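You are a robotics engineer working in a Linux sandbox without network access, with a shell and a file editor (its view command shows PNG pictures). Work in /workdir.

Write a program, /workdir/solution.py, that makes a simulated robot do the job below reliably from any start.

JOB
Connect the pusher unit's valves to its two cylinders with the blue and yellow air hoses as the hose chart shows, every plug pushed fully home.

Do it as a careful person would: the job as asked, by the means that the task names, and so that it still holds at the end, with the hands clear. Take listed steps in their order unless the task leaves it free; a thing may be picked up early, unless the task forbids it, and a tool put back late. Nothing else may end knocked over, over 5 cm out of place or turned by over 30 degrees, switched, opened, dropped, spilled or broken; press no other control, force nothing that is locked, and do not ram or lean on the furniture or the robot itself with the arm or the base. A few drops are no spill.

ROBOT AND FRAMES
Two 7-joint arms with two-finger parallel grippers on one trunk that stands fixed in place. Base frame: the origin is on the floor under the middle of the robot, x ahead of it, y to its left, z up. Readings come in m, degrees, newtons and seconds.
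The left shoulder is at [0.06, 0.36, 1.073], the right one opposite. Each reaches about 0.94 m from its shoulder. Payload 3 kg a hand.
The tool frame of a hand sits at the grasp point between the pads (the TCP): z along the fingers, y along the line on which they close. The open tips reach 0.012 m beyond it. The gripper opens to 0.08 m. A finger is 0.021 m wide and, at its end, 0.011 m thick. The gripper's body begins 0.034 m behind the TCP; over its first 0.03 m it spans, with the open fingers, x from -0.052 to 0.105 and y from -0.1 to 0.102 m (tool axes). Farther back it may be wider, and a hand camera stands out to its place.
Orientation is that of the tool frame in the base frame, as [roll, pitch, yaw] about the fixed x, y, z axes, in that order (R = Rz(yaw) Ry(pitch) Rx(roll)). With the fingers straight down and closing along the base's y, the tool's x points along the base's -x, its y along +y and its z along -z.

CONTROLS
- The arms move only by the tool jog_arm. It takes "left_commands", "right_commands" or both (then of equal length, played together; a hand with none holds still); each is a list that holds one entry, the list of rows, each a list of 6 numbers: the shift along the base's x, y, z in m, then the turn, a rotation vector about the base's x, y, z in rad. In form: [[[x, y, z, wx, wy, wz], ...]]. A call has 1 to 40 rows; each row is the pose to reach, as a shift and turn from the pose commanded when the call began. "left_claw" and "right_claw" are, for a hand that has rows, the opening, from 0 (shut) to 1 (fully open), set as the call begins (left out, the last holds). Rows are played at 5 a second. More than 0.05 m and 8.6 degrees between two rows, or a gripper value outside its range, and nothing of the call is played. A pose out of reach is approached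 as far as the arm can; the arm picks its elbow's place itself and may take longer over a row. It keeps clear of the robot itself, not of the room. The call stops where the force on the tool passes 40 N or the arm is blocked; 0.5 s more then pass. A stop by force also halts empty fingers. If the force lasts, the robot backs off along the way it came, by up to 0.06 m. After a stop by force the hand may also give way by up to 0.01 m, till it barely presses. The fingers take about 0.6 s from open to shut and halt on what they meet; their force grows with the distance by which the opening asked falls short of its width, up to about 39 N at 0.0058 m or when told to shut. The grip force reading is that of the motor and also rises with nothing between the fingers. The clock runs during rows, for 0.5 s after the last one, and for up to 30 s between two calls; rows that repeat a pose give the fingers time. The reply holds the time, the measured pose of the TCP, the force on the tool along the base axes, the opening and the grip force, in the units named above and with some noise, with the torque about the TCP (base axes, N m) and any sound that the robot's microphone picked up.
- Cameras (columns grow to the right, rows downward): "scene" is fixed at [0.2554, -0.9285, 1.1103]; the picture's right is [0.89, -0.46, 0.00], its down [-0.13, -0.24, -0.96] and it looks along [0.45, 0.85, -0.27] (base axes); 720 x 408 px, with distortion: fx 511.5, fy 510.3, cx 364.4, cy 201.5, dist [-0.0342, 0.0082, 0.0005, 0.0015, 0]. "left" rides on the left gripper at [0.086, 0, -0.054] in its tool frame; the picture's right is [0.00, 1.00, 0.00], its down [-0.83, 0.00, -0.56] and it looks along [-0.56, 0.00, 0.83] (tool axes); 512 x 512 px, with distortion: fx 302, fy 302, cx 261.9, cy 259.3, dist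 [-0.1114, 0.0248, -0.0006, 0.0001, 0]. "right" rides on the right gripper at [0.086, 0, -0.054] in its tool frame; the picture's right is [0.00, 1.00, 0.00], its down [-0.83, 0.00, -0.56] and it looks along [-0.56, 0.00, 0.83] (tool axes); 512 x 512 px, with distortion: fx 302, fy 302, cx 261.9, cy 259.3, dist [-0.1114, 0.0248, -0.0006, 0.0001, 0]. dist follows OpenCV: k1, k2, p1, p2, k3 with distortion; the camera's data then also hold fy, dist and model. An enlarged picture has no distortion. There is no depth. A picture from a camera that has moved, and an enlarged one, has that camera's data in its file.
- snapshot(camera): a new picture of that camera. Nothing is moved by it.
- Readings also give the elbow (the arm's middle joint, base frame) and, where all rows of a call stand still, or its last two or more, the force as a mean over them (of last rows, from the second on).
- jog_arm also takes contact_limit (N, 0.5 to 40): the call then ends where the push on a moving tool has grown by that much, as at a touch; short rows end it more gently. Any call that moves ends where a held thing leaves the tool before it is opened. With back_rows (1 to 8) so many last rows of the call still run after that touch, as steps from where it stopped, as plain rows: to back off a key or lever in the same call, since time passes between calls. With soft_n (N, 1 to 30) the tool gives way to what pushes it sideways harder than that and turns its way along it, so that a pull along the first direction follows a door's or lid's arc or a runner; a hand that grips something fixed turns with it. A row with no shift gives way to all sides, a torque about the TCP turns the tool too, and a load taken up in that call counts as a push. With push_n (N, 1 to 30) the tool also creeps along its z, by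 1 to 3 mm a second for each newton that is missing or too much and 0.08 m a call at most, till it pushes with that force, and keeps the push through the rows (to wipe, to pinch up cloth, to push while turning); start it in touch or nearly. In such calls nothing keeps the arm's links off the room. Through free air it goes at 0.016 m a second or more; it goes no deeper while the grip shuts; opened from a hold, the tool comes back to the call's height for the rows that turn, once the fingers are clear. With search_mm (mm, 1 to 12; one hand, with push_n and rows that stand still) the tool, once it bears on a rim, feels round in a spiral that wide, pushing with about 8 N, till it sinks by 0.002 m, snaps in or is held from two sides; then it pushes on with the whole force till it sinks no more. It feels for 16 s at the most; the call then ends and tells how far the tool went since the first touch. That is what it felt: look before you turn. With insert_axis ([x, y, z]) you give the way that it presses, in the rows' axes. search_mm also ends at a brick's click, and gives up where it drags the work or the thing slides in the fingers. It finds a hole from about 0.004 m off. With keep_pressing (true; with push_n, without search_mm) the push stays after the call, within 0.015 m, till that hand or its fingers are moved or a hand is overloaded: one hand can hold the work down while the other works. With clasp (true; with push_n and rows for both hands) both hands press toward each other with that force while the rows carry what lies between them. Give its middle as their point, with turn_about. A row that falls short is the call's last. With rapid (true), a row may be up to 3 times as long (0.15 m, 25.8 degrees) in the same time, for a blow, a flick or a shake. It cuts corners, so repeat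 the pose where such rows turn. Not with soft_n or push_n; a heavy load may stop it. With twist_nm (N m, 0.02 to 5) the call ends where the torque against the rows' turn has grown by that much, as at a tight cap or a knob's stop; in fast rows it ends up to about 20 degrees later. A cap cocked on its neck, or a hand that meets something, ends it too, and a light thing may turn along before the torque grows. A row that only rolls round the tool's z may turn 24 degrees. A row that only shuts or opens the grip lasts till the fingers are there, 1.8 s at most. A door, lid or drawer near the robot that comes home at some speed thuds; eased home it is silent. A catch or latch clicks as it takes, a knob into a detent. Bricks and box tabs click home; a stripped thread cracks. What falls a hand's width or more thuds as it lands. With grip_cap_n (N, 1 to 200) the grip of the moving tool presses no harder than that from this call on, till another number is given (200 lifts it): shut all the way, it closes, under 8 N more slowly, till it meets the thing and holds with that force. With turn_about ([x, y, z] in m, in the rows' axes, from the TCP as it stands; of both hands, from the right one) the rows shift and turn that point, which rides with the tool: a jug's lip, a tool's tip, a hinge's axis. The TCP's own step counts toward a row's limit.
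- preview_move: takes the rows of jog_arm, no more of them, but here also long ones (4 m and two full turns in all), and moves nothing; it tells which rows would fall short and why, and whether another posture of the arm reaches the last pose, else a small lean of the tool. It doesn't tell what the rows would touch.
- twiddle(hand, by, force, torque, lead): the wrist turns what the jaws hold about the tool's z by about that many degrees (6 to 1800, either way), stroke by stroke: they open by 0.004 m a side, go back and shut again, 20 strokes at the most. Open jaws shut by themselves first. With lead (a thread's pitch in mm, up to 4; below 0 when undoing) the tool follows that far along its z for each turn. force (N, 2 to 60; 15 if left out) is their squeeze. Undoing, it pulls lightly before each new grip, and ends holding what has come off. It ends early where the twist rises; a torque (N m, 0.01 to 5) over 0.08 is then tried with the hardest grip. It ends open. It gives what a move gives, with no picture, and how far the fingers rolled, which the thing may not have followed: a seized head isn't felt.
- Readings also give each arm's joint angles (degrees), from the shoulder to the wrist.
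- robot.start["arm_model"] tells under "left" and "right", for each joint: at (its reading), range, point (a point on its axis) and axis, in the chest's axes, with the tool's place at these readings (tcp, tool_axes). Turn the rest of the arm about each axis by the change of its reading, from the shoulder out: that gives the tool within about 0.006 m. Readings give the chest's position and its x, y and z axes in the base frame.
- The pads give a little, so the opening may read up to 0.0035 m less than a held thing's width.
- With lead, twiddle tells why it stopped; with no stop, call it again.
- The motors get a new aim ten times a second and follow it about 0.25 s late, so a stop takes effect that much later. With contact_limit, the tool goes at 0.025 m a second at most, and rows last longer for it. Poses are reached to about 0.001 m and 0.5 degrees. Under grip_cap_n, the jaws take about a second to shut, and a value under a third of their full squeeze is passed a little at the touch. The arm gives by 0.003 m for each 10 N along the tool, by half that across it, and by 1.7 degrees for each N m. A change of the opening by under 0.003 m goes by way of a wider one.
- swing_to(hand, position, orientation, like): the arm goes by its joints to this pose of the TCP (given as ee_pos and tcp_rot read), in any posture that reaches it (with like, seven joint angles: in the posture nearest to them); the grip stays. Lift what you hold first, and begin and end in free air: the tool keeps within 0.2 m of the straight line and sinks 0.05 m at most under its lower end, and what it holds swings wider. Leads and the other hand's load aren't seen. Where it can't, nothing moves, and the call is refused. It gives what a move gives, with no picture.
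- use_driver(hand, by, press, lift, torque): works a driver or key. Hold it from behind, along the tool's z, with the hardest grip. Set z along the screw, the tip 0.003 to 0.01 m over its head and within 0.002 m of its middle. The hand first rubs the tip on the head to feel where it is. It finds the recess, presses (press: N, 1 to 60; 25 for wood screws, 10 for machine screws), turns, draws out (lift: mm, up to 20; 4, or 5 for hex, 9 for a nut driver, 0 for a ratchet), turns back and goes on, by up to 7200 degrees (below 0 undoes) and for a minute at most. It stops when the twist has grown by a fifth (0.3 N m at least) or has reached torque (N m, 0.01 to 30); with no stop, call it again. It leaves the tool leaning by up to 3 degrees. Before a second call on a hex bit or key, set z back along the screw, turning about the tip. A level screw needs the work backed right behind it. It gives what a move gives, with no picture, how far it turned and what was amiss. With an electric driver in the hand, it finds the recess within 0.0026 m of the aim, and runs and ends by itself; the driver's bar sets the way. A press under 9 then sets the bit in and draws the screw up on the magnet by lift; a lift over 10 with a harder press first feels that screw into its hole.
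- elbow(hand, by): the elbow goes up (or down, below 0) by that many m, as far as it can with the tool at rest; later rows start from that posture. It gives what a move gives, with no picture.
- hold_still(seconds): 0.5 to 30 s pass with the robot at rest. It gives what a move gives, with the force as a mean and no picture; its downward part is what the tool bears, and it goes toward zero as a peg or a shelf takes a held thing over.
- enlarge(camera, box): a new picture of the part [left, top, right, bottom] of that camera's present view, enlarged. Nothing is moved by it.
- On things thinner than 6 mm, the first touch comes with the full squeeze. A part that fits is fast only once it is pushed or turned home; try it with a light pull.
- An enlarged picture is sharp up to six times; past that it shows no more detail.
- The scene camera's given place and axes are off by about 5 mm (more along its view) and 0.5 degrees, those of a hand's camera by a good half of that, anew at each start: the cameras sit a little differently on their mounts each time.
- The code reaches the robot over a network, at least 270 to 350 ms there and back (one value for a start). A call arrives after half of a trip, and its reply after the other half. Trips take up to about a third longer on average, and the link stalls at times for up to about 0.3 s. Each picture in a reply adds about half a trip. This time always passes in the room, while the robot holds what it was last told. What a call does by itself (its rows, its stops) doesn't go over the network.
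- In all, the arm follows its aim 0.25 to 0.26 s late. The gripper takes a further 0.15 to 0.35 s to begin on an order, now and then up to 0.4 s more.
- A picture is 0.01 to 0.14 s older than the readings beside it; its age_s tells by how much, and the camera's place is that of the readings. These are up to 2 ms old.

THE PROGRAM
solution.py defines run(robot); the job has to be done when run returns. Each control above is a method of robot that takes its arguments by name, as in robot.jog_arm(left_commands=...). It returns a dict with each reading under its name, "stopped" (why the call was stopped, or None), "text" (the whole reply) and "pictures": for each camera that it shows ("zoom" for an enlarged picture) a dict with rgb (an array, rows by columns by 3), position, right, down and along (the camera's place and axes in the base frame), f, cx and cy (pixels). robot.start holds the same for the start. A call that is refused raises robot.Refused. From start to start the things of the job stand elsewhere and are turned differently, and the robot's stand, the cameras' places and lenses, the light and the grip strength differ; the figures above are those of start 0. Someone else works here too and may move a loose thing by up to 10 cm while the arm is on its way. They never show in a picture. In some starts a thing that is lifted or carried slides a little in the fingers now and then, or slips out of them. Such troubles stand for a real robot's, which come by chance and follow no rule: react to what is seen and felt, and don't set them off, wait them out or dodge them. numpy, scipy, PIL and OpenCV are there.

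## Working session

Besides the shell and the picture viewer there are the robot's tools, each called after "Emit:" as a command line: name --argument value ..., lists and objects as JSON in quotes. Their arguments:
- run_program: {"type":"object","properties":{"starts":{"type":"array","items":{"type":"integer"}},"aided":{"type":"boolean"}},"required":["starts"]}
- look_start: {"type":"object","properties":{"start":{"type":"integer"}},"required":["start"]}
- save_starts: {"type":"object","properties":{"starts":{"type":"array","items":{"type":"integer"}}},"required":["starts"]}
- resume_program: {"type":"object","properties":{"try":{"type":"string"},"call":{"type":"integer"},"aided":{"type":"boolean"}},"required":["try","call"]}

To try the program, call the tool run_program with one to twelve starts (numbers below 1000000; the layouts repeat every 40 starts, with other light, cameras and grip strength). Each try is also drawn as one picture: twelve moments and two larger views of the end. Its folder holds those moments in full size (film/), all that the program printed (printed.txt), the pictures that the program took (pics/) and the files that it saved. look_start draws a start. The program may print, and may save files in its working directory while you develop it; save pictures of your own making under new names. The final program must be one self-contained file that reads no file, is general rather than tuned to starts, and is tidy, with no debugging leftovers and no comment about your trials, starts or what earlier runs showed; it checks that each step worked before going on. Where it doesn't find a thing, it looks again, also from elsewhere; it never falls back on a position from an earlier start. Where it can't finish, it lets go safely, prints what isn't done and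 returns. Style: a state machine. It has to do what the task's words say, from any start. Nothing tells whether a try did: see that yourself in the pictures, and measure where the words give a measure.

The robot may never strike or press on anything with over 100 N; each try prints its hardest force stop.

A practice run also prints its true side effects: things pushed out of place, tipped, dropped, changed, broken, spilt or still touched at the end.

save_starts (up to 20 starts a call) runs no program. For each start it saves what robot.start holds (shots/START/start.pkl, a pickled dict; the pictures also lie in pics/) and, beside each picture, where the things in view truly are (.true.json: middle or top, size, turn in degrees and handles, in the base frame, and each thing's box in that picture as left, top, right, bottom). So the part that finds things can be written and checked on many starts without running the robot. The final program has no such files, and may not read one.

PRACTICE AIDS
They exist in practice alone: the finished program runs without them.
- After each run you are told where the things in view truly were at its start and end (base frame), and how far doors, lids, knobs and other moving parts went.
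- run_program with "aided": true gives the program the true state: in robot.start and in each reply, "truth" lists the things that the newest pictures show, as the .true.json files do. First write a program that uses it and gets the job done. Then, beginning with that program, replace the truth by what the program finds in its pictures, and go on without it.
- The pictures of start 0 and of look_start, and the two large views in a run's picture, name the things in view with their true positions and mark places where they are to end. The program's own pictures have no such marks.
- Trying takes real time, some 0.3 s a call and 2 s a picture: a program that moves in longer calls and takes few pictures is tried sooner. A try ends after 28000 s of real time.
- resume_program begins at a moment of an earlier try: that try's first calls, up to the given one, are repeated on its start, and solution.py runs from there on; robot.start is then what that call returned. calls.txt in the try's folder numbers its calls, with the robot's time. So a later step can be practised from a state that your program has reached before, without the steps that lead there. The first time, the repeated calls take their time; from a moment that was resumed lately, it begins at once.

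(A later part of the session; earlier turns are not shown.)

Emit:
run_program --starts '[108,109,110,111,112,113,114,115,116,117,118,119]'

```text
start 108: the program ran to its end; ended at 903 s after 282 calls; force stops 0; side effects: none; picture: runs/044_start108/film.png
truly, at the start (base frame, m): blue air hose middle [0.587, -0.222, 0.743]; blue hose plug middle [0.597, -0.03, 0.747], turned 177.0 degrees; blue hose plug middle [0.58, -0.414, 0.747], turned -3.0 degrees; yellow air hose middle [0.727, -0.02, 0.745]; yellow hose plug middle [0.772, 0.166, 0.747], turned -12.0 degrees; yellow hose plug middle [0.662, -0.2, 0.747], turned 161.0 degrees; blue air hose middle [0.706, -0.035, 0.743]; blue hose plug middle [0.655, 0.15, 0.747], turned -168.0 degrees; blue hose plug middle [0.786, -0.208, 0.747], turned 29.0 degrees; yellow air hose middle [0.658, -0.08, 0.743]; yellow hose plug middle [0.613, 0.105, 0.747], turned -174.0 degrees; yellow hose plug middle [0.75, -0.245, 0.747], turned 39.0 degrees; guide pillar middle [0.7, 0.275, 0.784], turned 0.0 degrees; guide pillar middle [0.75, 0.275, 0.784], turned 0.0 degrees; guide pillar middle [0.8, 0.275, 0.784], turned 0.0 degrees; cavity insert middle [0.62, 0.365, 0.752], turned 6.0 degrees
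truly, at the end (base frame, m): blue air hose middle [0.688, -0.196, 0.757]; blue hose plug middle [0.787, -0.148, 0.776], turned 90.0 degrees; blue hose plug middle [0.787, -0.245, 0.776], turned -91.0 degrees; yellow air hose middle [0.698, -0.018, 0.759]; yellow hose plug middle [0.787, 0.075, 0.776], turned 90.0 degrees; yellow hose plug middle [0.787, -0.112, 0.776], turned 90.0 degrees; blue air hose middle [0.687, -0.048, 0.758]; blue hose plug middle [0.787, -0.076, 0.776], turned -91.0 degrees; blue hose plug middle [0.787, -0.015, 0.775], turned -104.0 degrees; yellow air hose middle [0.691, -0.259, 0.761]; yellow hose plug middle [0.787, -0.184, 0.776], turned 88.0 degrees; yellow hose plug middle [0.787, -0.335, 0.776], turned -87.0 degrees; bronze filter middle [0.705, -0.57, 0.757], turned 0.0 degrees; bronze filter middle [0.755, -0.57, 0.757], turned 0.0 degrees; bronze filter middle [0.805, -0.57, 0.757], turned 0.0 degrees
Done: 1A to pusher 1 OUT.
Done: 1B to pusher 1 BACK.
Done: 2A to pusher 2 OUT.
Done: 2B to pusher 2 BACK.
 2A 2OUT p 2B p[grip>set_] 2BACK 1B 1BACK 1A 1OUT | real 1354

start 109: the program ran to its end; ended at 981 s after 317 calls; force stops 0; side effects: none; picture: runs/044_start109/film.png
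truly, at the start (base frame, m): blue air hose middle [0.597, -0.093, 0.743]; blue hose plug middle [0.597, 0.099, 0.747], turned -180.0 degrees; blue hose plug middle [0.599, -0.285, 0.747], turned 0.0 degrees; yellow air hose middle [0.74, -0.255, 0.744]; yellow hose plug middle [0.722, -0.065, 0.747], turned 9.0 degrees; yellow hose plug middle [0.73, -0.446, 0.747], turned 176.0 degrees; blue air hose middle [0.657, -0.05, 0.743]; blue hose plug middle [0.657, 0.142, 0.747], turned -180.0 degrees; blue hose plug middle [0.659, -0.242, 0.747], turned 0.0 degrees; yellow air hose middle [0.76, -0.102, 0.743]; yellow hose plug middle [0.77, 0.09, 0.747], turned 178.0 degrees; yellow hose plug middle [0.753, -0.293, 0.747], turned -2.0 degrees; guide pillar middle [0.7, 0.275, 0.784], turned 0.0 degrees; guide pillar middle [0.75, 0.275, 0.784], turned 0.0 degrees; cavity insert middle [0.62, 0.365, 0.752], turned 6.0 degrees; guide pillar middle [0.8, 0.275, 0.784], turned 0.0 degrees
truly, at the end (base frame, m): blue air hose middle [0.688, -0.199, 0.756]; blue hose plug middle [0.787, -0.245, 0.776], turned 89.0 degrees; blue hose plug middle [0.787, -0.148, 0.776], turned 90.0 degrees; yellow air hose middle [0.695, -0.021, 0.762]; yellow hose plug middle [0.787, 0.075, 0.776], turned -89.0 degrees; yellow hose plug middle [0.787, -0.112, 0.776], turned -90.0 degrees; blue air hose middle [0.688, -0.039, 0.757]; blue hose plug middle [0.787, -0.076, 0.776], turned 88.0 degrees; blue hose plug middle [0.787, -0.015, 0.776], turned 89.0 degrees; yellow air hose middle [0.691, -0.257, 0.761]; yellow hose plug middle [0.787, -0.184, 0.776], turned -90.0 degrees; yellow hose plug middle [0.787, -0.335, 0.776], turned -90.0 degrees; bronze filter middle [0.705, -0.57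, 0.757], turned 0.0 degrees; bronze filter middle [0.755, -0.57, 0.757], turned 0.0 degrees; bronze filter middle [0.805, -0.57, 0.757], turned 0.0 degrees; pick head body middle [0.625, -0.73, 0.769], turned -84.0 degrees
Done: 1A to pusher 1 OUT.
Done: 1B to pusher 1 BACK.
Done: 2A to pusher 2 OUT.
Done: 2B to pusher 2 BACK.
 rake 1A 1OUT 2A 2OUT p 2B[descend>set_] 2B 2BACK p 1B 1BACK | real 1404

start 110: the program ran to its end; ended at 1170 s after 373 calls; force stops 0; side effects: none; picture: runs/044_start110/film.png
truly, at the start (base frame, m): blue air hose middle [0.717, -0.269, 0.747]; blue hose plug middle [0.789, -0.091, 0.747], turned 162.0 degrees; blue hose plug middle [0.653, -0.45, 0.747], turned -18.0 degrees; yellow air hose middle [0.731, -0.093, 0.743]; yellow hose plug middle [0.731, 0.098, 0.747], turned -7.0 degrees; yellow hose plug middle [0.765, -0.281, 0.747], turned -165.0 degrees; blue air hose middle [0.679, -0.095, 0.743]; blue hose plug middle [0.675, 0.097, 0.747], turned 2.0 degrees; blue hose plug middle [0.669, -0.287, 0.747], turned 174.0 degrees; yellow air hose middle [0.742, -0.196, 0.745]; yellow hose plug middle [0.756, -0.005, 0.747], turned -179.0 degrees; yellow hose plug middle [0.709, -0.385, 0.747], turned -16.0 degrees; bronze filter middle [0.705, -0.62, 0.757], turned 0.0 degrees
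truly, at the end (base frame, m): blue air hose middle [0.689, -0.248, 0.757]; blue hose plug middle [0.787, -0.198, 0.776], turned 90.0 degrees; blue hose plug middle [0.787, -0.295, 0.776], turned 91.0 degrees; yellow air hose middle [0.694, -0.067, 0.762]; yellow hose plug middle [0.787, -0.162, 0.776], turned 90.0 degrees; yellow hose plug middle [0.787, 0.025, 0.776], turned 90.0 degrees; blue air hose middle [0.688, -0.098, 0.757]; blue hose plug middle [0.787, -0.126, 0.776], turned -89.0 degrees; blue hose plug middle [0.787, -0.065, 0.776], turned 91.0 degrees; yellow air hose middle [0.691, -0.307, 0.761]; yellow hose plug middle [0.787, -0.385, 0.776], turned 89.0 degrees; yellow hose plug middle [0.787, -0.234, 0.776], turned 90.0 degrees; guide pillar middle [0.7, 0.225, 0.784], turned 0.0 degrees; guide pillar middle [0.75, 0.225, 0.784], turned 0.0 degrees; guide pillar middle [0.8, 0.225, 0.784], turned 0.0 degrees; thick guide pillar middle [0.85, 0.225, 0.784], turned 0.0 degrees
Done: 1A to pusher 1 OUT.
Done: 1B to pusher 1 BACK.
Done: 2A to pusher 2 OUT.
Done: 2B to pusher 2 BACK.
 rake t? 2A 2OUT? 1A? 1OUT? rake? p p 1B 1BACK 2B 2BACK | real 1700

start 111: the program ran to its end; ended at 899 s after 290 calls; force stops 0; side effects: none; picture: runs/044_start111/film.png
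truly, at the start (base frame, m): blue air hose middle [0.702, -0.023, 0.743]; blue hose plug middle [0.714, 0.168, 0.747], turned 177.0 degrees; blue hose plug middle [0.691, -0.215, 0.747], turned -3.0 degrees; yellow air hose middle [0.596, -0.13, 0.743]; yellow hose plug middle [0.624, 0.06, 0.747], turned 172.0 degrees; yellow hose plug middle [0.569, -0.32, 0.747], turned -8.0 degrees; blue air hose middle [0.654, -0.162, 0.743]; blue hose plug middle [0.661, 0.03, 0.747], turned 178.0 degrees; blue hose plug middle [0.648, -0.354, 0.747], turned -2.0 degrees; yellow air hose middle [0.707, -0.198, 0.743]; yellow hose plug middle [0.732, -0.007, 0.747], turned 173.0 degrees; yellow hose plug middle [0.684, -0.388, 0.747], turned -7.0 degrees; guide pillar middle [0.7, 0.275, 0.784], turned 0.0 degrees; guide pillar middle [0.75, 0.275, 0.784], turned 0.0 degrees; cavity insert middle [0.62, 0.365, 0.752], turned 6.0 degrees; guide pillar middle [0.8, 0.275, 0.784], turned 0.0 degrees
truly, at the end (base frame, m): blue air hose middle [0.688, -0.194, 0.758]; blue hose plug middle [0.787, -0.148, 0.776], turned -91.0 degrees; blue hose plug middle [0.787, -0.245, 0.776], turned -90.0 degrees; yellow air hose middle [0.692, -0.259, 0.757]; yellow hose plug middle [0.787, -0.184, 0.776], turned 91.0 degrees; yellow hose plug middle [0.787, -0.335, 0.776], turned -94.0 degrees; blue air hose middle [0.688, -0.05, 0.758]; blue hose plug middle [0.787, -0.015, 0.776], turned -92.0 degrees; blue hose plug middle [0.787, -0.076, 0.776], turned 93.0 degrees; yellow air hose middle [0.697, -0.02, 0.757]; yellow hose plug middle [0.787, 0.075, 0.776], turned -90.0 degrees; yellow hose plug middle [0.787, -0.112, 0.776], turned 93.0 degrees; bronze filter middle [0.705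, -0.57, 0.757], turned 0.0 degrees; bronze filter middle [0.755, -0.57, 0.757], turned 0.0 degrees; bronze filter middle [0.805, -0.57, 0.757], turned 0.0 degrees
Done: 1A to pusher 1 OUT.
Done: 1B to pusher 1 BACK.
Done: 2A to pusher 2 OUT.
Done: 2B to pusher 2 BACK.
 2B 2BACK rake p 1B 1BACK 2A 2OUT 1A 1OUT | real 1156

start 112: the program ran to its end; ended at 1134 s after 362 calls; force stops 1, the hardest at 40 N; side effects: none; picture: runs/044_start112/film.png
truly, at the start (base frame, m): blue air hose middle [0.629, -0.287, 0.743]; blue hose plug middle [0.564, -0.106, 0.747], turned -159.0 degrees; blue hose plug middle [0.68, -0.471, 0.747], turned 11.0 degrees; yellow air hose middle [0.624, -0.159, 0.745]; yellow hose plug middle [0.607, 0.029, 0.747], turned -165.0 degrees; yellow hose plug middle [0.59, -0.346, 0.747], turned -30.0 degrees; blue air hose middle [0.728, -0.245, 0.743]; blue hose plug middle [0.781, -0.063, 0.747], turned 157.0 degrees; blue hose plug middle [0.725, -0.433, 0.747], turned 10.0 degrees; yellow air hose middle [0.713, -0.088, 0.745]; yellow hose plug middle [0.703, 0.1, 0.747], turned 175.0 degrees; yellow hose plug middle [0.78, -0.264, 0.747], turned 28.0 degrees; guide pillar middle [0.7, 0.225, 0.784], turned 0.0 degrees; guide pillar middle [0.75, 0.225, 0.784], turned 0.0 degrees; bronze filter middle [0.705, -0.62, 0.757], turned 0.0 degrees; guide pillar middle [0.8, 0.225, 0.784], turned 0.0 degrees
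truly, at the end (base frame, m): blue air hose middle [0.687, -0.095, 0.757]; blue hose plug middle [0.787, -0.065, 0.775], turned -81.0 degrees; blue hose plug middle [0.787, -0.126, 0.776], turned 96.0 degrees; yellow air hose middle [0.696, -0.071, 0.757]; yellow hose plug middle [0.787, -0.162, 0.776], turned 90.0 degrees; yellow hose plug middle [0.787, 0.025, 0.776], turned 91.0 degrees; blue air hose middle [0.688, -0.244, 0.757]; blue hose plug middle [0.787, -0.295, 0.775], turned -80.0 degrees; blue hose plug middle [0.787, -0.198, 0.776], turned -92.0 degrees; yellow air hose middle [0.693, -0.311, 0.758]; yellow hose plug middle [0.787, -0.234, 0.776], turned 90.0 degrees; yellow hose plug middle [0.787, -0.385, 0.776], turned 90.0 degrees; guide pillar middle [0.7, 0.225, 0.784], turned 0.0 degrees; guide pillar middle [0.75, 0.225, 0.784], turned 0.0 degrees; guide pillar middle [0.8, 0.225, 0.784], turned 0.0 degrees; thick guide pillar middle [0.85, 0.225, 0.784], turned 0.0 degrees
Done: 1A to pusher 1 OUT.
Done: 1B to pusher 1 BACK.
Done: 2A to pusher 2 OUT.
Done: 2B to pusher 2 BACK.
 rake 2B p p rake p 2BACK 1B 1BACK p 1A 1OUT 2A 2OUT | real 1546

start 113: the program ran to its end; ended at 890 s after 277 calls; force stops 0; side effects: none; picture: runs/044_start113/film.png
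truly, at the start (base frame, m): blue air hose middle [0.637, -0.082, 0.743]; blue hose plug middle [0.71, 0.095, 0.747], turned 156.0 degrees; blue hose plug middle [0.581, -0.265, 0.747], turned -14.0 degrees; yellow air hose middle [0.752, -0.283, 0.743]; yellow hose plug middle [0.764, -0.091, 0.747], turned 176.0 degrees; yellow hose plug middle [0.741, -0.475, 0.747], turned -4.0 degrees; blue air hose middle [0.664, -0.143, 0.745]; blue hose plug middle [0.593, 0.028, 0.747], turned -130.0 degrees; blue hose plug middle [0.659, -0.329, 0.747], turned -16.0 degrees; yellow air hose middle [0.715, -0.255, 0.743]; yellow hose plug middle [0.725, -0.063, 0.747], turned 177.0 degrees; yellow hose plug middle [0.706, -0.447, 0.747], turned -3.0 degrees; guide pillar middle [0.7, 0.225, 0.784], turned 0.0 degrees; guide pillar middle [0.75, 0.225, 0.784], turned 0.0 degrees; guide pillar middle [0.8, 0.225, 0.784], turned 0.0 degrees; thick guide pillar middle [0.85, 0.225, 0.784], turned 0.0 degrees
truly, at the end (base frame, m): blue air hose middle [0.688, -0.247, 0.758]; blue hose plug middle [0.787, -0.295, 0.776], turned 88.0 degrees; blue hose plug middle [0.787, -0.198, 0.776], turned 91.0 degrees; yellow air hose middle [0.697, -0.07, 0.757]; yellow hose plug middle [0.787, 0.025, 0.776], turned -88.0 degrees; yellow hose plug middle [0.787, -0.162, 0.776], turned 89.0 degrees; blue air hose middle [0.687, -0.098, 0.758]; blue hose plug middle [0.787, -0.126, 0.776], turned -90.0 degrees; blue hose plug middle [0.787, -0.065, 0.776], turned 91.0 degrees; yellow air hose middle [0.692, -0.308, 0.758]; yellow hose plug middle [0.787, -0.385, 0.776], turned 89.0 degrees; yellow hose plug middle [0.787, -0.234, 0.776], turned 90.0 degrees; bronze filter middle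 [0.705, -0.62, 0.757], turned 0.0 degrees; bronze filter middle [0.755, -0.62, 0.757], turned 0.0 degrees; bronze filter middle [0.805, -0.62, 0.757], turned 0.0 degrees; pick head body middle [0.625, -0.78, 0.769], turned -84.0 degrees
Done: 1A to pusher 1 OUT.
Done: 1B to pusher 1 BACK.
Done: 2A to pusher 2 OUT.
Done: 2B to pusher 2 BACK.
 rake 2B 2BACK rake 1B 1BACK 2A 2OUT 1A 1OUT | real 1235

start 114: the program ran to its end; ended at 975 s after 314 calls; force stops 0; side effects: none; picture: runs/044_start114/film.png
truly, at the start (base frame, m): blue air hose middle [0.704, -0.267, 0.743]; blue hose plug middle [0.75, -0.081, 0.747], turned 166.0 degrees; blue hose plug middle [0.66, -0.454, 0.747], turned -14.0 degrees; yellow air hose middle [0.597, -0.148, 0.743]; yellow hose plug middle [0.621, 0.042, 0.747], turned 173.0 degrees; yellow hose plug middle [0.575, -0.339, 0.747], turned -7.0 degrees; blue air hose middle [0.675, -0.135, 0.743]; blue hose plug middle [0.684, 0.057, 0.747], turned 178.0 degrees; blue hose plug middle [0.668, -0.326, 0.747], turned -2.0 degrees; yellow air hose middle [0.771, -0.126, 0.743]; yellow hose plug middle [0.773, 0.066, 0.747], turned 180.0 degrees; yellow hose plug middle [0.771, -0.318, 0.747], turned 0.0 degrees; guide pillar middle [0.7, 0.225, 0.784], turned 0.0 degrees; bronze filter middle [0.705, -0.62, 0.757], turned 0.0 degrees
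truly, at the end (base frame, m): blue air hose middle [0.688, -0.244, 0.758]; blue hose plug middle [0.787, -0.295, 0.775], turned 90.0 degrees; blue hose plug middle [0.787, -0.198, 0.776], turned 91.0 degrees; yellow air hose middle [0.696, -0.069, 0.757]; yellow hose plug middle [0.787, -0.162, 0.776], turned 88.0 degrees; yellow hose plug middle [0.787, 0.025, 0.776], turned 91.0 degrees; blue air hose middle [0.687, -0.095, 0.758]; blue hose plug middle [0.787, -0.126, 0.776], turned 23.0 degrees; blue hose plug middle [0.787, -0.065, 0.776], turned 90.0 degrees; yellow air hose middle [0.692, -0.31, 0.757]; yellow hose plug middle [0.787, -0.385, 0.776], turned 81.0 degrees; yellow hose plug middle [0.787, -0.234, 0.776], turned -93.0 degrees; guide pillar middle [0.7, 0.225, 0.784], turned 0.0 degrees; guide pillar middle [0.75, 0.225, 0.784], turned 0.0 degrees; guide pillar middle [0.8, 0.225, 0.784], turned 0.0 degrees; thick guide pillar middle [0.85, 0.225, 0.784], turned 0.0 degrees
Done: 1A to pusher 1 OUT.
Done: 1B to pusher 1 BACK.
Done: 2A to pusher 2 OUT.
Done: 2B to pusher 2 BACK.
 1B 1BACK p wipe p 2B 2BACK 1A 1OUT 2A 2OUT | real 1285

start 115: the program ran to its end; ended at 913 s after 299 calls; force stops 0; side effects: none; picture: runs/044_start115/film.png
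truly, at the start (base frame, m): blue air hose middle [0.609, -0.117, 0.743]; blue hose plug middle [0.631, 0.073, 0.747], turned 174.0 degrees; blue hose plug middle [0.589, -0.308, 0.747], turned -6.0 degrees; yellow air hose middle [0.653, -0.243, 0.743]; yellow hose plug middle [0.692, -0.056, 0.747], turned 168.0 degrees; yellow hose plug middle [0.615, -0.432, 0.747], turned -12.0 degrees; blue air hose middle [0.729, -0.259, 0.743]; blue hose plug middle [0.737, -0.067, 0.747], turned 178.0 degrees; blue hose plug middle [0.724, -0.451, 0.747], turned -2.0 degrees; yellow air hose middle [0.715, -0.078, 0.743]; yellow hose plug middle [0.716, 0.114, 0.747], turned -180.0 degrees; yellow hose plug middle [0.717, -0.27, 0.747], turned 0.0 degrees; bronze filter middle [0.705, -0.62, 0.757], turned 0.0 degrees; bronze filter middle [0.755, -0.62, 0.757], turned 0.0 degrees; guide pillar middle [0.7, 0.225, 0.784], turned 0.0 degrees; pick head body middle [0.625, -0.78, 0.769], turned -84.0 degrees
truly, at the end (base frame, m): blue air hose middle [0.689, -0.106, 0.757]; blue hose plug middle [0.787, -0.065, 0.776], turned -91.0 degrees; blue hose plug middle [0.787, -0.126, 0.776], turned 92.0 degrees; yellow air hose middle [0.691, -0.306, 0.76]; yellow hose plug middle [0.787, -0.385, 0.775], turned -74.0 degrees; yellow hose plug middle [0.787, -0.234, 0.776], turned -91.0 degrees; blue air hose middle [0.688, -0.246, 0.757]; blue hose plug middle [0.787, -0.295, 0.776], turned 90.0 degrees; blue hose plug middle [0.787, -0.198, 0.776], turned 91.0 degrees; yellow air hose middle [0.694, -0.068, 0.762]; yellow hose plug middle [0.787, -0.162, 0.776], turned 88.0 degrees; yellow hose plug middle [0.787, 0.025, 0.776], turned 92.0 degrees; guide pillar middle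 [0.7, 0.225, 0.784], turned 0.0 degrees; guide pillar middle [0.75, 0.225, 0.784], turned 0.0 degrees; guide pillar middle [0.8, 0.225, 0.784], turned 0.0 degrees; thick guide pillar middle [0.85, 0.225, 0.784], turned 0.0 degrees
Done: 1A to pusher 1 OUT.
Done: 1B to pusher 1 BACK.
Done: 2A to pusher 2 OUT.
Done: 2B to pusher 2 BACK.
 rake 2A 2OUT 1A 1OUT rake p 1B 1BACK 2B 2BACK | real 1358

start 116: the program ran to its end; ended at 929 s after 292 calls; force stops 0; side effects: none; picture: runs/044_start116/film.png
truly, at the start (base frame, m): blue air hose middle [0.64, -0.314, 0.746]; blue hose plug middle [0.589, -0.129, 0.747], turned -163.0 degrees; blue hose plug middle [0.701, -0.496, 0.747], turned 19.0 degrees; yellow air hose middle [0.64, -0.203, 0.743]; yellow hose plug middle [0.634, -0.012, 0.747], turned -171.0 degrees; yellow hose plug middle [0.619, -0.394, 0.747], turned -10.0 degrees; blue air hose middle [0.743, -0.274, 0.743]; blue hose plug middle [0.733, -0.083, 0.747], turned -177.0 degrees; blue hose plug middle [0.756, -0.466, 0.747], turned 3.0 degrees; yellow air hose middle [0.701, -0.08, 0.743]; yellow hose plug middle [0.674, 0.111, 0.747], turned -172.0 degrees; yellow hose plug middle [0.73, -0.269, 0.747], turned 8.0 degrees; guide pillar middle [0.7, 0.225, 0.784], turned 0.0 degrees; guide pillar middle [0.75, 0.225, 0.784], turned 0.0 degrees; guide pillar middle [0.8, 0.225, 0.784], turned 0.0 degrees; thick guide pillar middle [0.85, 0.225, 0.784], turned 0.0 degrees
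truly, at the end (base frame, m): blue air hose middle [0.688, -0.244, 0.758]; blue hose plug middle [0.787, -0.295, 0.776], turned 90.0 degrees; blue hose plug middle [0.787, -0.198, 0.776], turned 91.0 degrees; yellow air hose middle [0.695, -0.071, 0.761]; yellow hose plug middle [0.787, -0.162, 0.776], turned -86.0 degrees; yellow hose plug middle [0.787, 0.025, 0.776], turned 100.0 degrees; blue air hose middle [0.688, -0.093, 0.756]; blue hose plug middle [0.787, -0.126, 0.776], turned -89.0 degrees; blue hose plug middle [0.787, -0.065, 0.776], turned -100.0 degrees; yellow air hose middle [0.692, -0.308, 0.757]; yellow hose plug middle [0.787, -0.234, 0.776], turned 91.0 degrees; yellow hose plug middle [0.787, -0.385, 0.776], turned -97.0 degrees; bronze filter middle [0.705, -0.62, 0.757], turned 0.0 degrees; bronze filter middle [0.755, -0.62, 0.757], turned 0.0 degrees; bronze filter middle [0.805, -0.62, 0.757], turned 0.0 degrees; pick head body middle [0.625, -0.78, 0.769], turned -84.0 degrees
Done: 1A to pusher 1 OUT.
Done: 1B to pusher 1 BACK.
Done: 2A to pusher 2 OUT.
Done: 2B to pusher 2 BACK.
 2B p 2BACK rake 1A 1OUT 2A 2OUT p 1B 1BACK | real 1304

start 117: the program ran to its end; ended at 947 s after 292 calls; force stops 0; side effects: none; picture: runs/044_start117/film.png
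truly, at the start (base frame, m): blue air hose middle [0.6, -0.113, 0.743]; blue hose plug middle [0.598, 0.079, 0.747], turned -179.0 degrees; blue hose plug middle [0.604, -0.305, 0.747], turned 1.0 degrees; yellow air hose middle [0.68, -0.298, 0.743]; yellow hose plug middle [0.619, -0.116, 0.747], turned -159.0 degrees; yellow hose plug middle [0.727, -0.484, 0.747], turned 10.0 degrees; blue air hose middle [0.683, -0.261, 0.745]; blue hose plug middle [0.69, -0.07, 0.747], turned 2.0 degrees; blue hose plug middle [0.655, -0.451, 0.747], turned 169.0 degrees; yellow air hose middle [0.743, -0.196, 0.743]; yellow hose plug middle [0.747, -0.004, 0.747], turned 179.0 degrees; yellow hose plug middle [0.742, -0.388, 0.747], turned -1.0 degrees; bronze filter middle [0.705, -0.62, 0.757], turned 0.0 degrees; guide pillar middle [0.7, 0.225, 0.784], turned 0.0 degrees; bronze filter middle [0.755, -0.62, 0.757], turned 0.0 degrees; cavity insert middle [0.62, 0.315, 0.752], turned 6.0 degrees
truly, at the end (base frame, m): blue air hose middle [0.688, -0.246, 0.757]; blue hose plug middle [0.787, -0.295, 0.776], turned 90.0 degrees; blue hose plug middle [0.787, -0.198, 0.776], turned 87.0 degrees; yellow air hose middle [0.69, -0.307, 0.761]; yellow hose plug middle [0.787, -0.234, 0.776], turned -85.0 degrees; yellow hose plug middle [0.787, -0.385, 0.776], turned -90.0 degrees; blue air hose middle [0.688, -0.093, 0.758]; blue hose plug middle [0.787, -0.065, 0.776], turned -91.0 degrees; blue hose plug middle [0.787, -0.126, 0.776], turned -90.0 degrees; yellow air hose middle [0.695, -0.071, 0.762]; yellow hose plug middle [0.787, -0.162, 0.776], turned -85.0 degrees; yellow hose plug middle [0.787, 0.025, 0.775], turned 102.0 degrees; bronze filter middle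 [0.705, -0.62, 0.757], turned 0.0 degrees; bronze filter middle [0.755, -0.62, 0.757], turned 0.0 degrees; bronze filter middle [0.805, -0.62, 0.757], turned 0.0 degrees; pick head body middle [0.625, -0.78, 0.769], turned -84.0 degrees
Done: 1A to pusher 1 OUT.
Done: 1B to pusher 1 BACK.
Done: 2A to pusher 2 OUT.
Done: 2B to pusher 2 BACK.
 rake 1A 1OUT p 2A 2OUT rake 2B 2BACK 1B 1BACK | real 1349

start 118: the program ran to its end; ended at 944 s after 303 calls; force stops 0; side effects: none; picture: runs/044_start118/film.png
truly, at the start (base frame, m): blue air hose middle [0.674, -0.205, 0.745]; blue hose plug middle [0.596, -0.034, 0.747], turned -146.0 degrees; blue hose plug middle [0.698, -0.392, 0.747], turned -4.0 degrees; yellow air hose middle [0.59, -0.103, 0.743]; yellow hose plug middle [0.604, 0.087, 0.747], turned 167.0 degrees; yellow hose plug middle [0.607, -0.294, 0.747], turned 8.0 degrees; blue air hose middle [0.706, -0.096, 0.743]; blue hose plug middle [0.772, 0.084, 0.747], turned -18.0 degrees; blue hose plug middle [0.625, -0.269, 0.747], turned 155.0 degrees; yellow air hose middle [0.707, -0.127, 0.747]; yellow hose plug middle [0.68, 0.063, 0.747], turned 8.0 degrees; yellow hose plug middle [0.721, -0.318, 0.747], turned -176.0 degrees; guide pillar middle [0.7, 0.225, 0.784], turned 0.0 degrees; guide pillar middle [0.75, 0.225, 0.784], turned 0.0 degrees; guide pillar middle [0.8, 0.225, 0.784], turned 0.0 degrees; thick guide pillar middle [0.85, 0.225, 0.784], turned 0.0 degrees
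truly, at the end (base frame, m): blue air hose middle [0.688, -0.099, 0.758]; blue hose plug middle [0.787, -0.126, 0.776], turned -89.0 degrees; blue hose plug middle [0.787, -0.065, 0.775], turned -93.0 degrees; yellow air hose middle [0.696, -0.069, 0.757]; yellow hose plug middle [0.787, -0.162, 0.776], turned 88.0 degrees; yellow hose plug middle [0.787, 0.025, 0.776], turned 92.0 degrees; blue air hose middle [0.688, -0.247, 0.758]; blue hose plug middle [0.787, -0.295, 0.776], turned 92.0 degrees; blue hose plug middle [0.787, -0.198, 0.776], turned -90.0 degrees; yellow air hose middle [0.691, -0.308, 0.757]; yellow hose plug middle [0.787, -0.234, 0.776], turned -86.0 degrees; yellow hose plug middle [0.787, -0.385, 0.776], turned -91.0 degrees; bronze filter middle [0.705, -0.62, 0.757], turned 0.0 degrees; bronze filter middle [0.755, -0.62, 0.757], turned 0.0 degrees; bronze filter middle [0.805, -0.62, 0.757], turned 0.0 degrees; pick head body middle [0.625, -0.78, 0.769], turned -84.0 degrees
Done: 1A to pusher 1 OUT.
Done: 1B to pusher 1 BACK.
Done: 2A to pusher 2 OUT.
Done: 2B to pusher 2 BACK.
 1B 1BACK rake p 2B 2BACK p 2A 2OUT 1A 1OUT | real 1274

start 119: the program ran to its end; ended at 937 s after 293 calls; force stops 0; side effects: none; picture: runs/044_start119/film.png
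truly, at the start (base frame, m): blue air hose middle [0.578, -0.159, 0.743]; blue hose plug middle [0.574, 0.033, 0.747], turned -178.0 degrees; blue hose plug middle [0.585, -0.351, 0.747], turned 2.0 degrees; yellow air hose middle [0.743, -0.211, 0.745]; yellow hose plug middle [0.746, -0.024, 0.747], turned -169.0 degrees; yellow hose plug middle [0.669, -0.381, 0.747], turned -49.0 degrees; blue air hose middle [0.713, -0.242, 0.743]; blue hose plug middle [0.661, -0.057, 0.747], turned -170.0 degrees; blue hose plug middle [0.772, -0.424, 0.747], turned 18.0 degrees; yellow air hose middle [0.692, -0.038, 0.745]; yellow hose plug middle [0.727, 0.148, 0.747], turned -3.0 degrees; yellow hose plug middle [0.603, -0.204, 0.747], turned 147.0 degrees; guide pillar middle [0.7, 0.275, 0.784], turned 0.0 degrees; guide pillar middle [0.75, 0.275, 0.784], turned 0.0 degrees; cavity insert middle [0.62, 0.365, 0.752], turned 6.0 degrees; guide pillar middle [0.8, 0.275, 0.784], turned 0.0 degrees
truly, at the end (base frame, m): blue air hose middle [0.688, -0.198, 0.757]; blue hose plug middle [0.787, -0.245, 0.776], turned 89.0 degrees; blue hose plug middle [0.787, -0.148, 0.776], turned 90.0 degrees; yellow air hose middle [0.696, -0.021, 0.758]; yellow hose plug middle [0.787, 0.075, 0.776], turned -90.0 degrees; yellow hose plug middle [0.787, -0.112, 0.776], turned -91.0 degrees; blue air hose middle [0.687, -0.048, 0.757]; blue hose plug middle [0.787, -0.076, 0.776], turned -89.0 degrees; blue hose plug middle [0.787, -0.015, 0.775], turned -99.0 degrees; yellow air hose middle [0.692, -0.259, 0.758]; yellow hose plug middle [0.787, -0.335, 0.776], turned 90.0 degrees; yellow hose plug middle [0.787, -0.184, 0.776], turned -90.0 degrees; bronze filter middle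 [0.705, -0.57, 0.757], turned 0.0 degrees; bronze filter middle [0.755, -0.57, 0.757], turned 0.0 degrees; bronze filter middle [0.805, -0.57, 0.757], turned 0.0 degrees; pick head body middle [0.625, -0.73, 0.769], turned -84.0 degrees
Done: 1A to pusher 1 OUT.
Done: 1B to pusher 1 BACK.
Done: 2A to pusher 2 OUT.
Done: 2B to pusher 2 BACK.
 p 2B 2BACK 2A rake 2OUT p 1B 1BACK 1A 1OUT | real 1358
```

```bash
cd /workdir; grep -n -B14 -A8 "passed its limit" runs/044_start112/log.txt | cut -c1-330
```

```text
22-   view 7 call 17
23-   play 18 5 -> [-0.1, -0.08, 0.21] [0.0, -15.0] at [-0.098, -0.0842, 0.211] [0.0, -15.0] w 0.08 q (6, 30, 2, 85, 1, 79, 7) F [-0.4, 0.5, -1.0] {'right_claw': 1.0} t 33.0  
24-   view 8 call 19
25-   play 20 5 -> [-0.17, -0.22, 0.235] [0.0, 0.0] at [-0.1708, -0.2192, 0.2352] [-0.0, 0.2] w 0.08 q (-1, 6, -2, 119, 0, 53, -4) F [-0.5, 0.4, -0.1] {'right_claw': 1.0} t 35.5  
26-   view 9 call 21
27-   hoses [(0, (None, None), 6, False, True), (0, (None, None), 6, False, True), (1, (None, None), 3, False, True), (1, (None, None), 4, False, True)] cpu 15.8
28-plan (call 21)
29-   step rake 1 (None, None) 25 [-0.089, 0.187, -0.02, 5.048, 20.0] [-0.118, 0.184, -0.02, 5.048, 20.0] None 0.95 cpu 3.7
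30-approach (call 21)
31-   play 22 11 -> [-0.089, 0.1869, 0.11] [5.0, 20.0] at [-0.0884, 0.1916, 0.1102] [5.1, 19.8] w 0.0002 q (30, 40, 0, 93, -17, 29, 39) F [-0.2, 0.7, 0.4] {'right_claw': 0.0} t 58.5  
32-   play 23 7 -> [-0.089, 0.1869, 0.0299] [5.0, 20.0] at [-0.0896, 0.1861, 0.0296] [5.1, 19.8] w 0.0002 q (31, 48, -1, 92, -18, 22, 41) F [0.6, -0.1, -0.2] {} t 61.0  
33-   view 10 call 24
34-   play 25 6 -> [-0.089, 0.1869, -0.0031] [5.0, 20.0] at [-0.0885, 0.1865, -0.0031] [5.1, 20.3] w 0.0002 q (31, 52, -2, 90, -18, 19, 42) F [0.7, 0.5, 0.3] {'contact_limit': 6} t 64.2  
35-feel_table (call 25)
36:   play 26 21 -> [-0.089, 0.1869, -0.0251] [5.0, 20.0] at [-0.0897, 0.1872, -0.0211] [5.1, 20.2] w 0.0006 q (32, 54, -3, 89, -18, 18, 42) F [-0.1, 0.5, -0.7] {'contact_limit': 4} t 69.0 stopped in row 20 (right hand): the force on the tool passed its limit at 40 N (the readings are fro 
37-descend (call 26)
38-   play 27 2 -> [-0.089, 0.1869, -0.0195] [5.0, 20.0] at [-0.0895, 0.1857, -0.0202] [5.1, 20.2] w 0.0001 q (32, 54, -3, 89, -18, 18, 42) F [0.6, -0.6, 0.4] {'contact_limit': 4} t 70.4  
39-rake (call 27)
40-   play 28 4 -> [-0.118, 0.1844, -0.0195] [5.0, 20.0] at [-0.117, 0.1852, -0.0199] [5.0, 19.9] w 0.0001 q (34, 51, -4, 95, -19, 16, 45) F [0.2, 0.4, -0.2] {'contact_limit': 8} t 72.7  
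41-release (call 28)
42-   play 29 10 -> [-0.1089, 0.1859, 0.11] [5.0, 19.9] at [-0.108, 0.1862, 0.1126] [5.0, 19.8] w 0.0001 q (32, 36, -1, 98, -17, 27, 40) F [-0.2, 0.5, 0.4] {} t 75.7  
43-survey (call 29)
44-   play 30 5 -> [-0.17, 0.22, 0.235] [0.0, 0.0] at [-0.17, 0.2206, 0.2325] [0.2, 0.1] w 0.0801 q (30, 29, 6, 87, -3, 64, 37) F [0.5, -0.3, 1.1] {'right_claw': 1.0} t 77.6  
```

```bash
cd /workdir; wc -l src/*.py; cat src/c_arm.py
```

```text
   98 src/a_head.py
  393 src/b2_hoses.py
   86 src/b3_bench.py
  477 src/b4_plan.py
  168 src/b_view.py
  123 src/c_arm.py
  388 src/d_job.py
 1733 total


# ---------------------------------------------------------------- the arm

MOST_ROWS = 34                  # of one call, leaving a few for a hand that has to straighten up first
PLAIN_POSTURE = [0, 0, 0, 120, 0, 60, 0]        # joint angles with the elbow up and no joint near its end


def hand_frame(pose):
    return Frame(np.asarray(pose[:3], float), hand_axes(pose[3], pose[4]))


class Arm:
    """Moves one arm to hand poses (x, y, z, yaw, tilt) in the work frame, and takes its camera's pictures."""

    def __init__(self, robot, side):
        self.robot, self.side = robot, side
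        self.reply = robot.start
        self.work = IDENTITY
        self.mount = tool_frame(robot.start, side).inverse() @ camera_frame(robot.start["pictures"][side])
        self.camera_error = IDENTITY
        self.gains = None
        self.heard = ""

    @property
    def frame(self):
        return self.work.inverse() @ tool_frame(self.reply, self.side)

    @property
    def pose(self):
        frame = self.frame
        yaw = np.degrees(np.arctan2(-frame.R[0, 1], frame.R[1, 1]))
        fingers = frame.R[:, 2]
        return np.r_[frame.p, yaw, np.degrees(np.arctan2(fingers @ direction(yaw), -fingers[2]))]

    @property
    def width(self):
        return self.reply[self.side + "_width"]

    @property
    def wound_up(self):
        """Whether the first or the third joint has drifted round toward its end, which cuts the hand's reach."""
        return np.abs(self.reply[self.side + "_joint angles"])[[0, 2]].max() > 90

    def swing(self, posture):
        """Takes the posture nearest to this one for the hand's present pose, if it can."""
        place, rotation = (list(self.reply[self.side + key]) for key in ("_ee_pos", "_tcp_rot"))
        with suppress(self.robot.Refused):
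            self.reply = self.robot.swing_to(hand=self.side, position=place, orientation=rotation, like=posture)

    def play(self, rows, **options):
        """One call through these poses; False if it was stopped or refused."""
        here = tool_frame(self.reply, self.side)
        frames = [self.work @ hand_frame(row) for row in rows]
        offsets = np.array([np.r_[frame.p - here.p, Rotation.from_matrix(frame.R @ here.R.T).as_rotvec()]
                            for frame in frames])
        parts = int(max(np.linalg.norm(offsets[0, :3]) / 0.045, np.degrees(np.linalg.norm(offsets[0, 3:])) / 8)) + 1
        offsets = np.r_[np.linspace(0, offsets[0], parts + 1)[1:-1], offsets]
        try:
            self.reply = self.robot.jog_arm(**{self.side + "_commands": [offsets.tolist()]}, **options)
        except self.robot.Refused:
            return False
        self.listen(self.reply)
        return not self.reply["stopped"]

    def move(self, *poses, step=0.04, rest=1, **options):
        """Goes through the poses; False if it was stopped or fell short."""
        rows = [self.pose]
        for pose in np.array(poses, float):
            change = pose - rows[-1]
            count = max(np.linalg.norm(change[:3]) / step, np.linalg.norm(change[3:]) / 7.5, 1)
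            rows += list(np.linspace(rows[-1], pose, int(np.ceil(count)) + 1)[1:])
        goal = rows[-1]
        rows = rows[1:] + [goal] * rest
        while rows:
            turned = np.abs(np.array(rows[:MOST_ROWS])[:, 3] - rows[0][3]) > 140
            count = turned.argmax() if turned.any() else MOST_ROWS
            if not self.play(rows[:count], **options):
                return False
            rows = rows[count:]
        miss = np.abs(self.pose - goal)
        return miss[:3].max() < 0.008 and miss[3:].max() < 4

    def settle(self, pose, **options):
        """Goes to the pose and takes out what is left of the error."""
        for _ in range(3):
            if not self.move(pose, step=0.01, rest=2, **options):
                return False
            if np.abs(self.pose - pose)[:3].max() < 0.0005:
                break
        return True

    def listen(self, reply):
        self.heard += str(reply.get("heard", ""))
        return reply

    def set_opening(self, opening):
        self.play([self.pose] * 4, **self.claw(opening))

    def claw(self, opening):
        return {self.side + "_claw": opening / 0.08}

    def view(self, picture, hide_hand=True):
        given = self.work.inverse() @ camera_frame(picture)
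        view = View(picture, given @ self.camera_error, given @ self.mount.inverse())
        if hide_hand:
            view.hide_hand(self.width)
        if self.gains is None:
            self.gains = colour_gains(view)
        view.classify(self.gains)
        return view

    def look(self):
        return self.view(self.listen(self.robot.snapshot(camera=self.side))["pictures"][self.side])

    def look_at(self, point, radius, hide_hand=True):
        """An enlarged picture of what lies within this radius of the point."""
        lens = self.robot.start["pictures"][self.side]
        whole = View(lens, self.frame @ self.mount @ self.camera_error, self.frame)
        half = radius / whole.pixel_size(point)
        middle = np.clip(whole.project(point), half, np.array(whole.rgb.shape[1::-1]) - half - 1)
        box = [int(round(edge)) for edge in np.r_[middle - half, middle + half]]
        return self.view(self.listen(self.robot.enlarge(camera=self.side, box=box))["pictures"]["zoom"], hide_hand)
```

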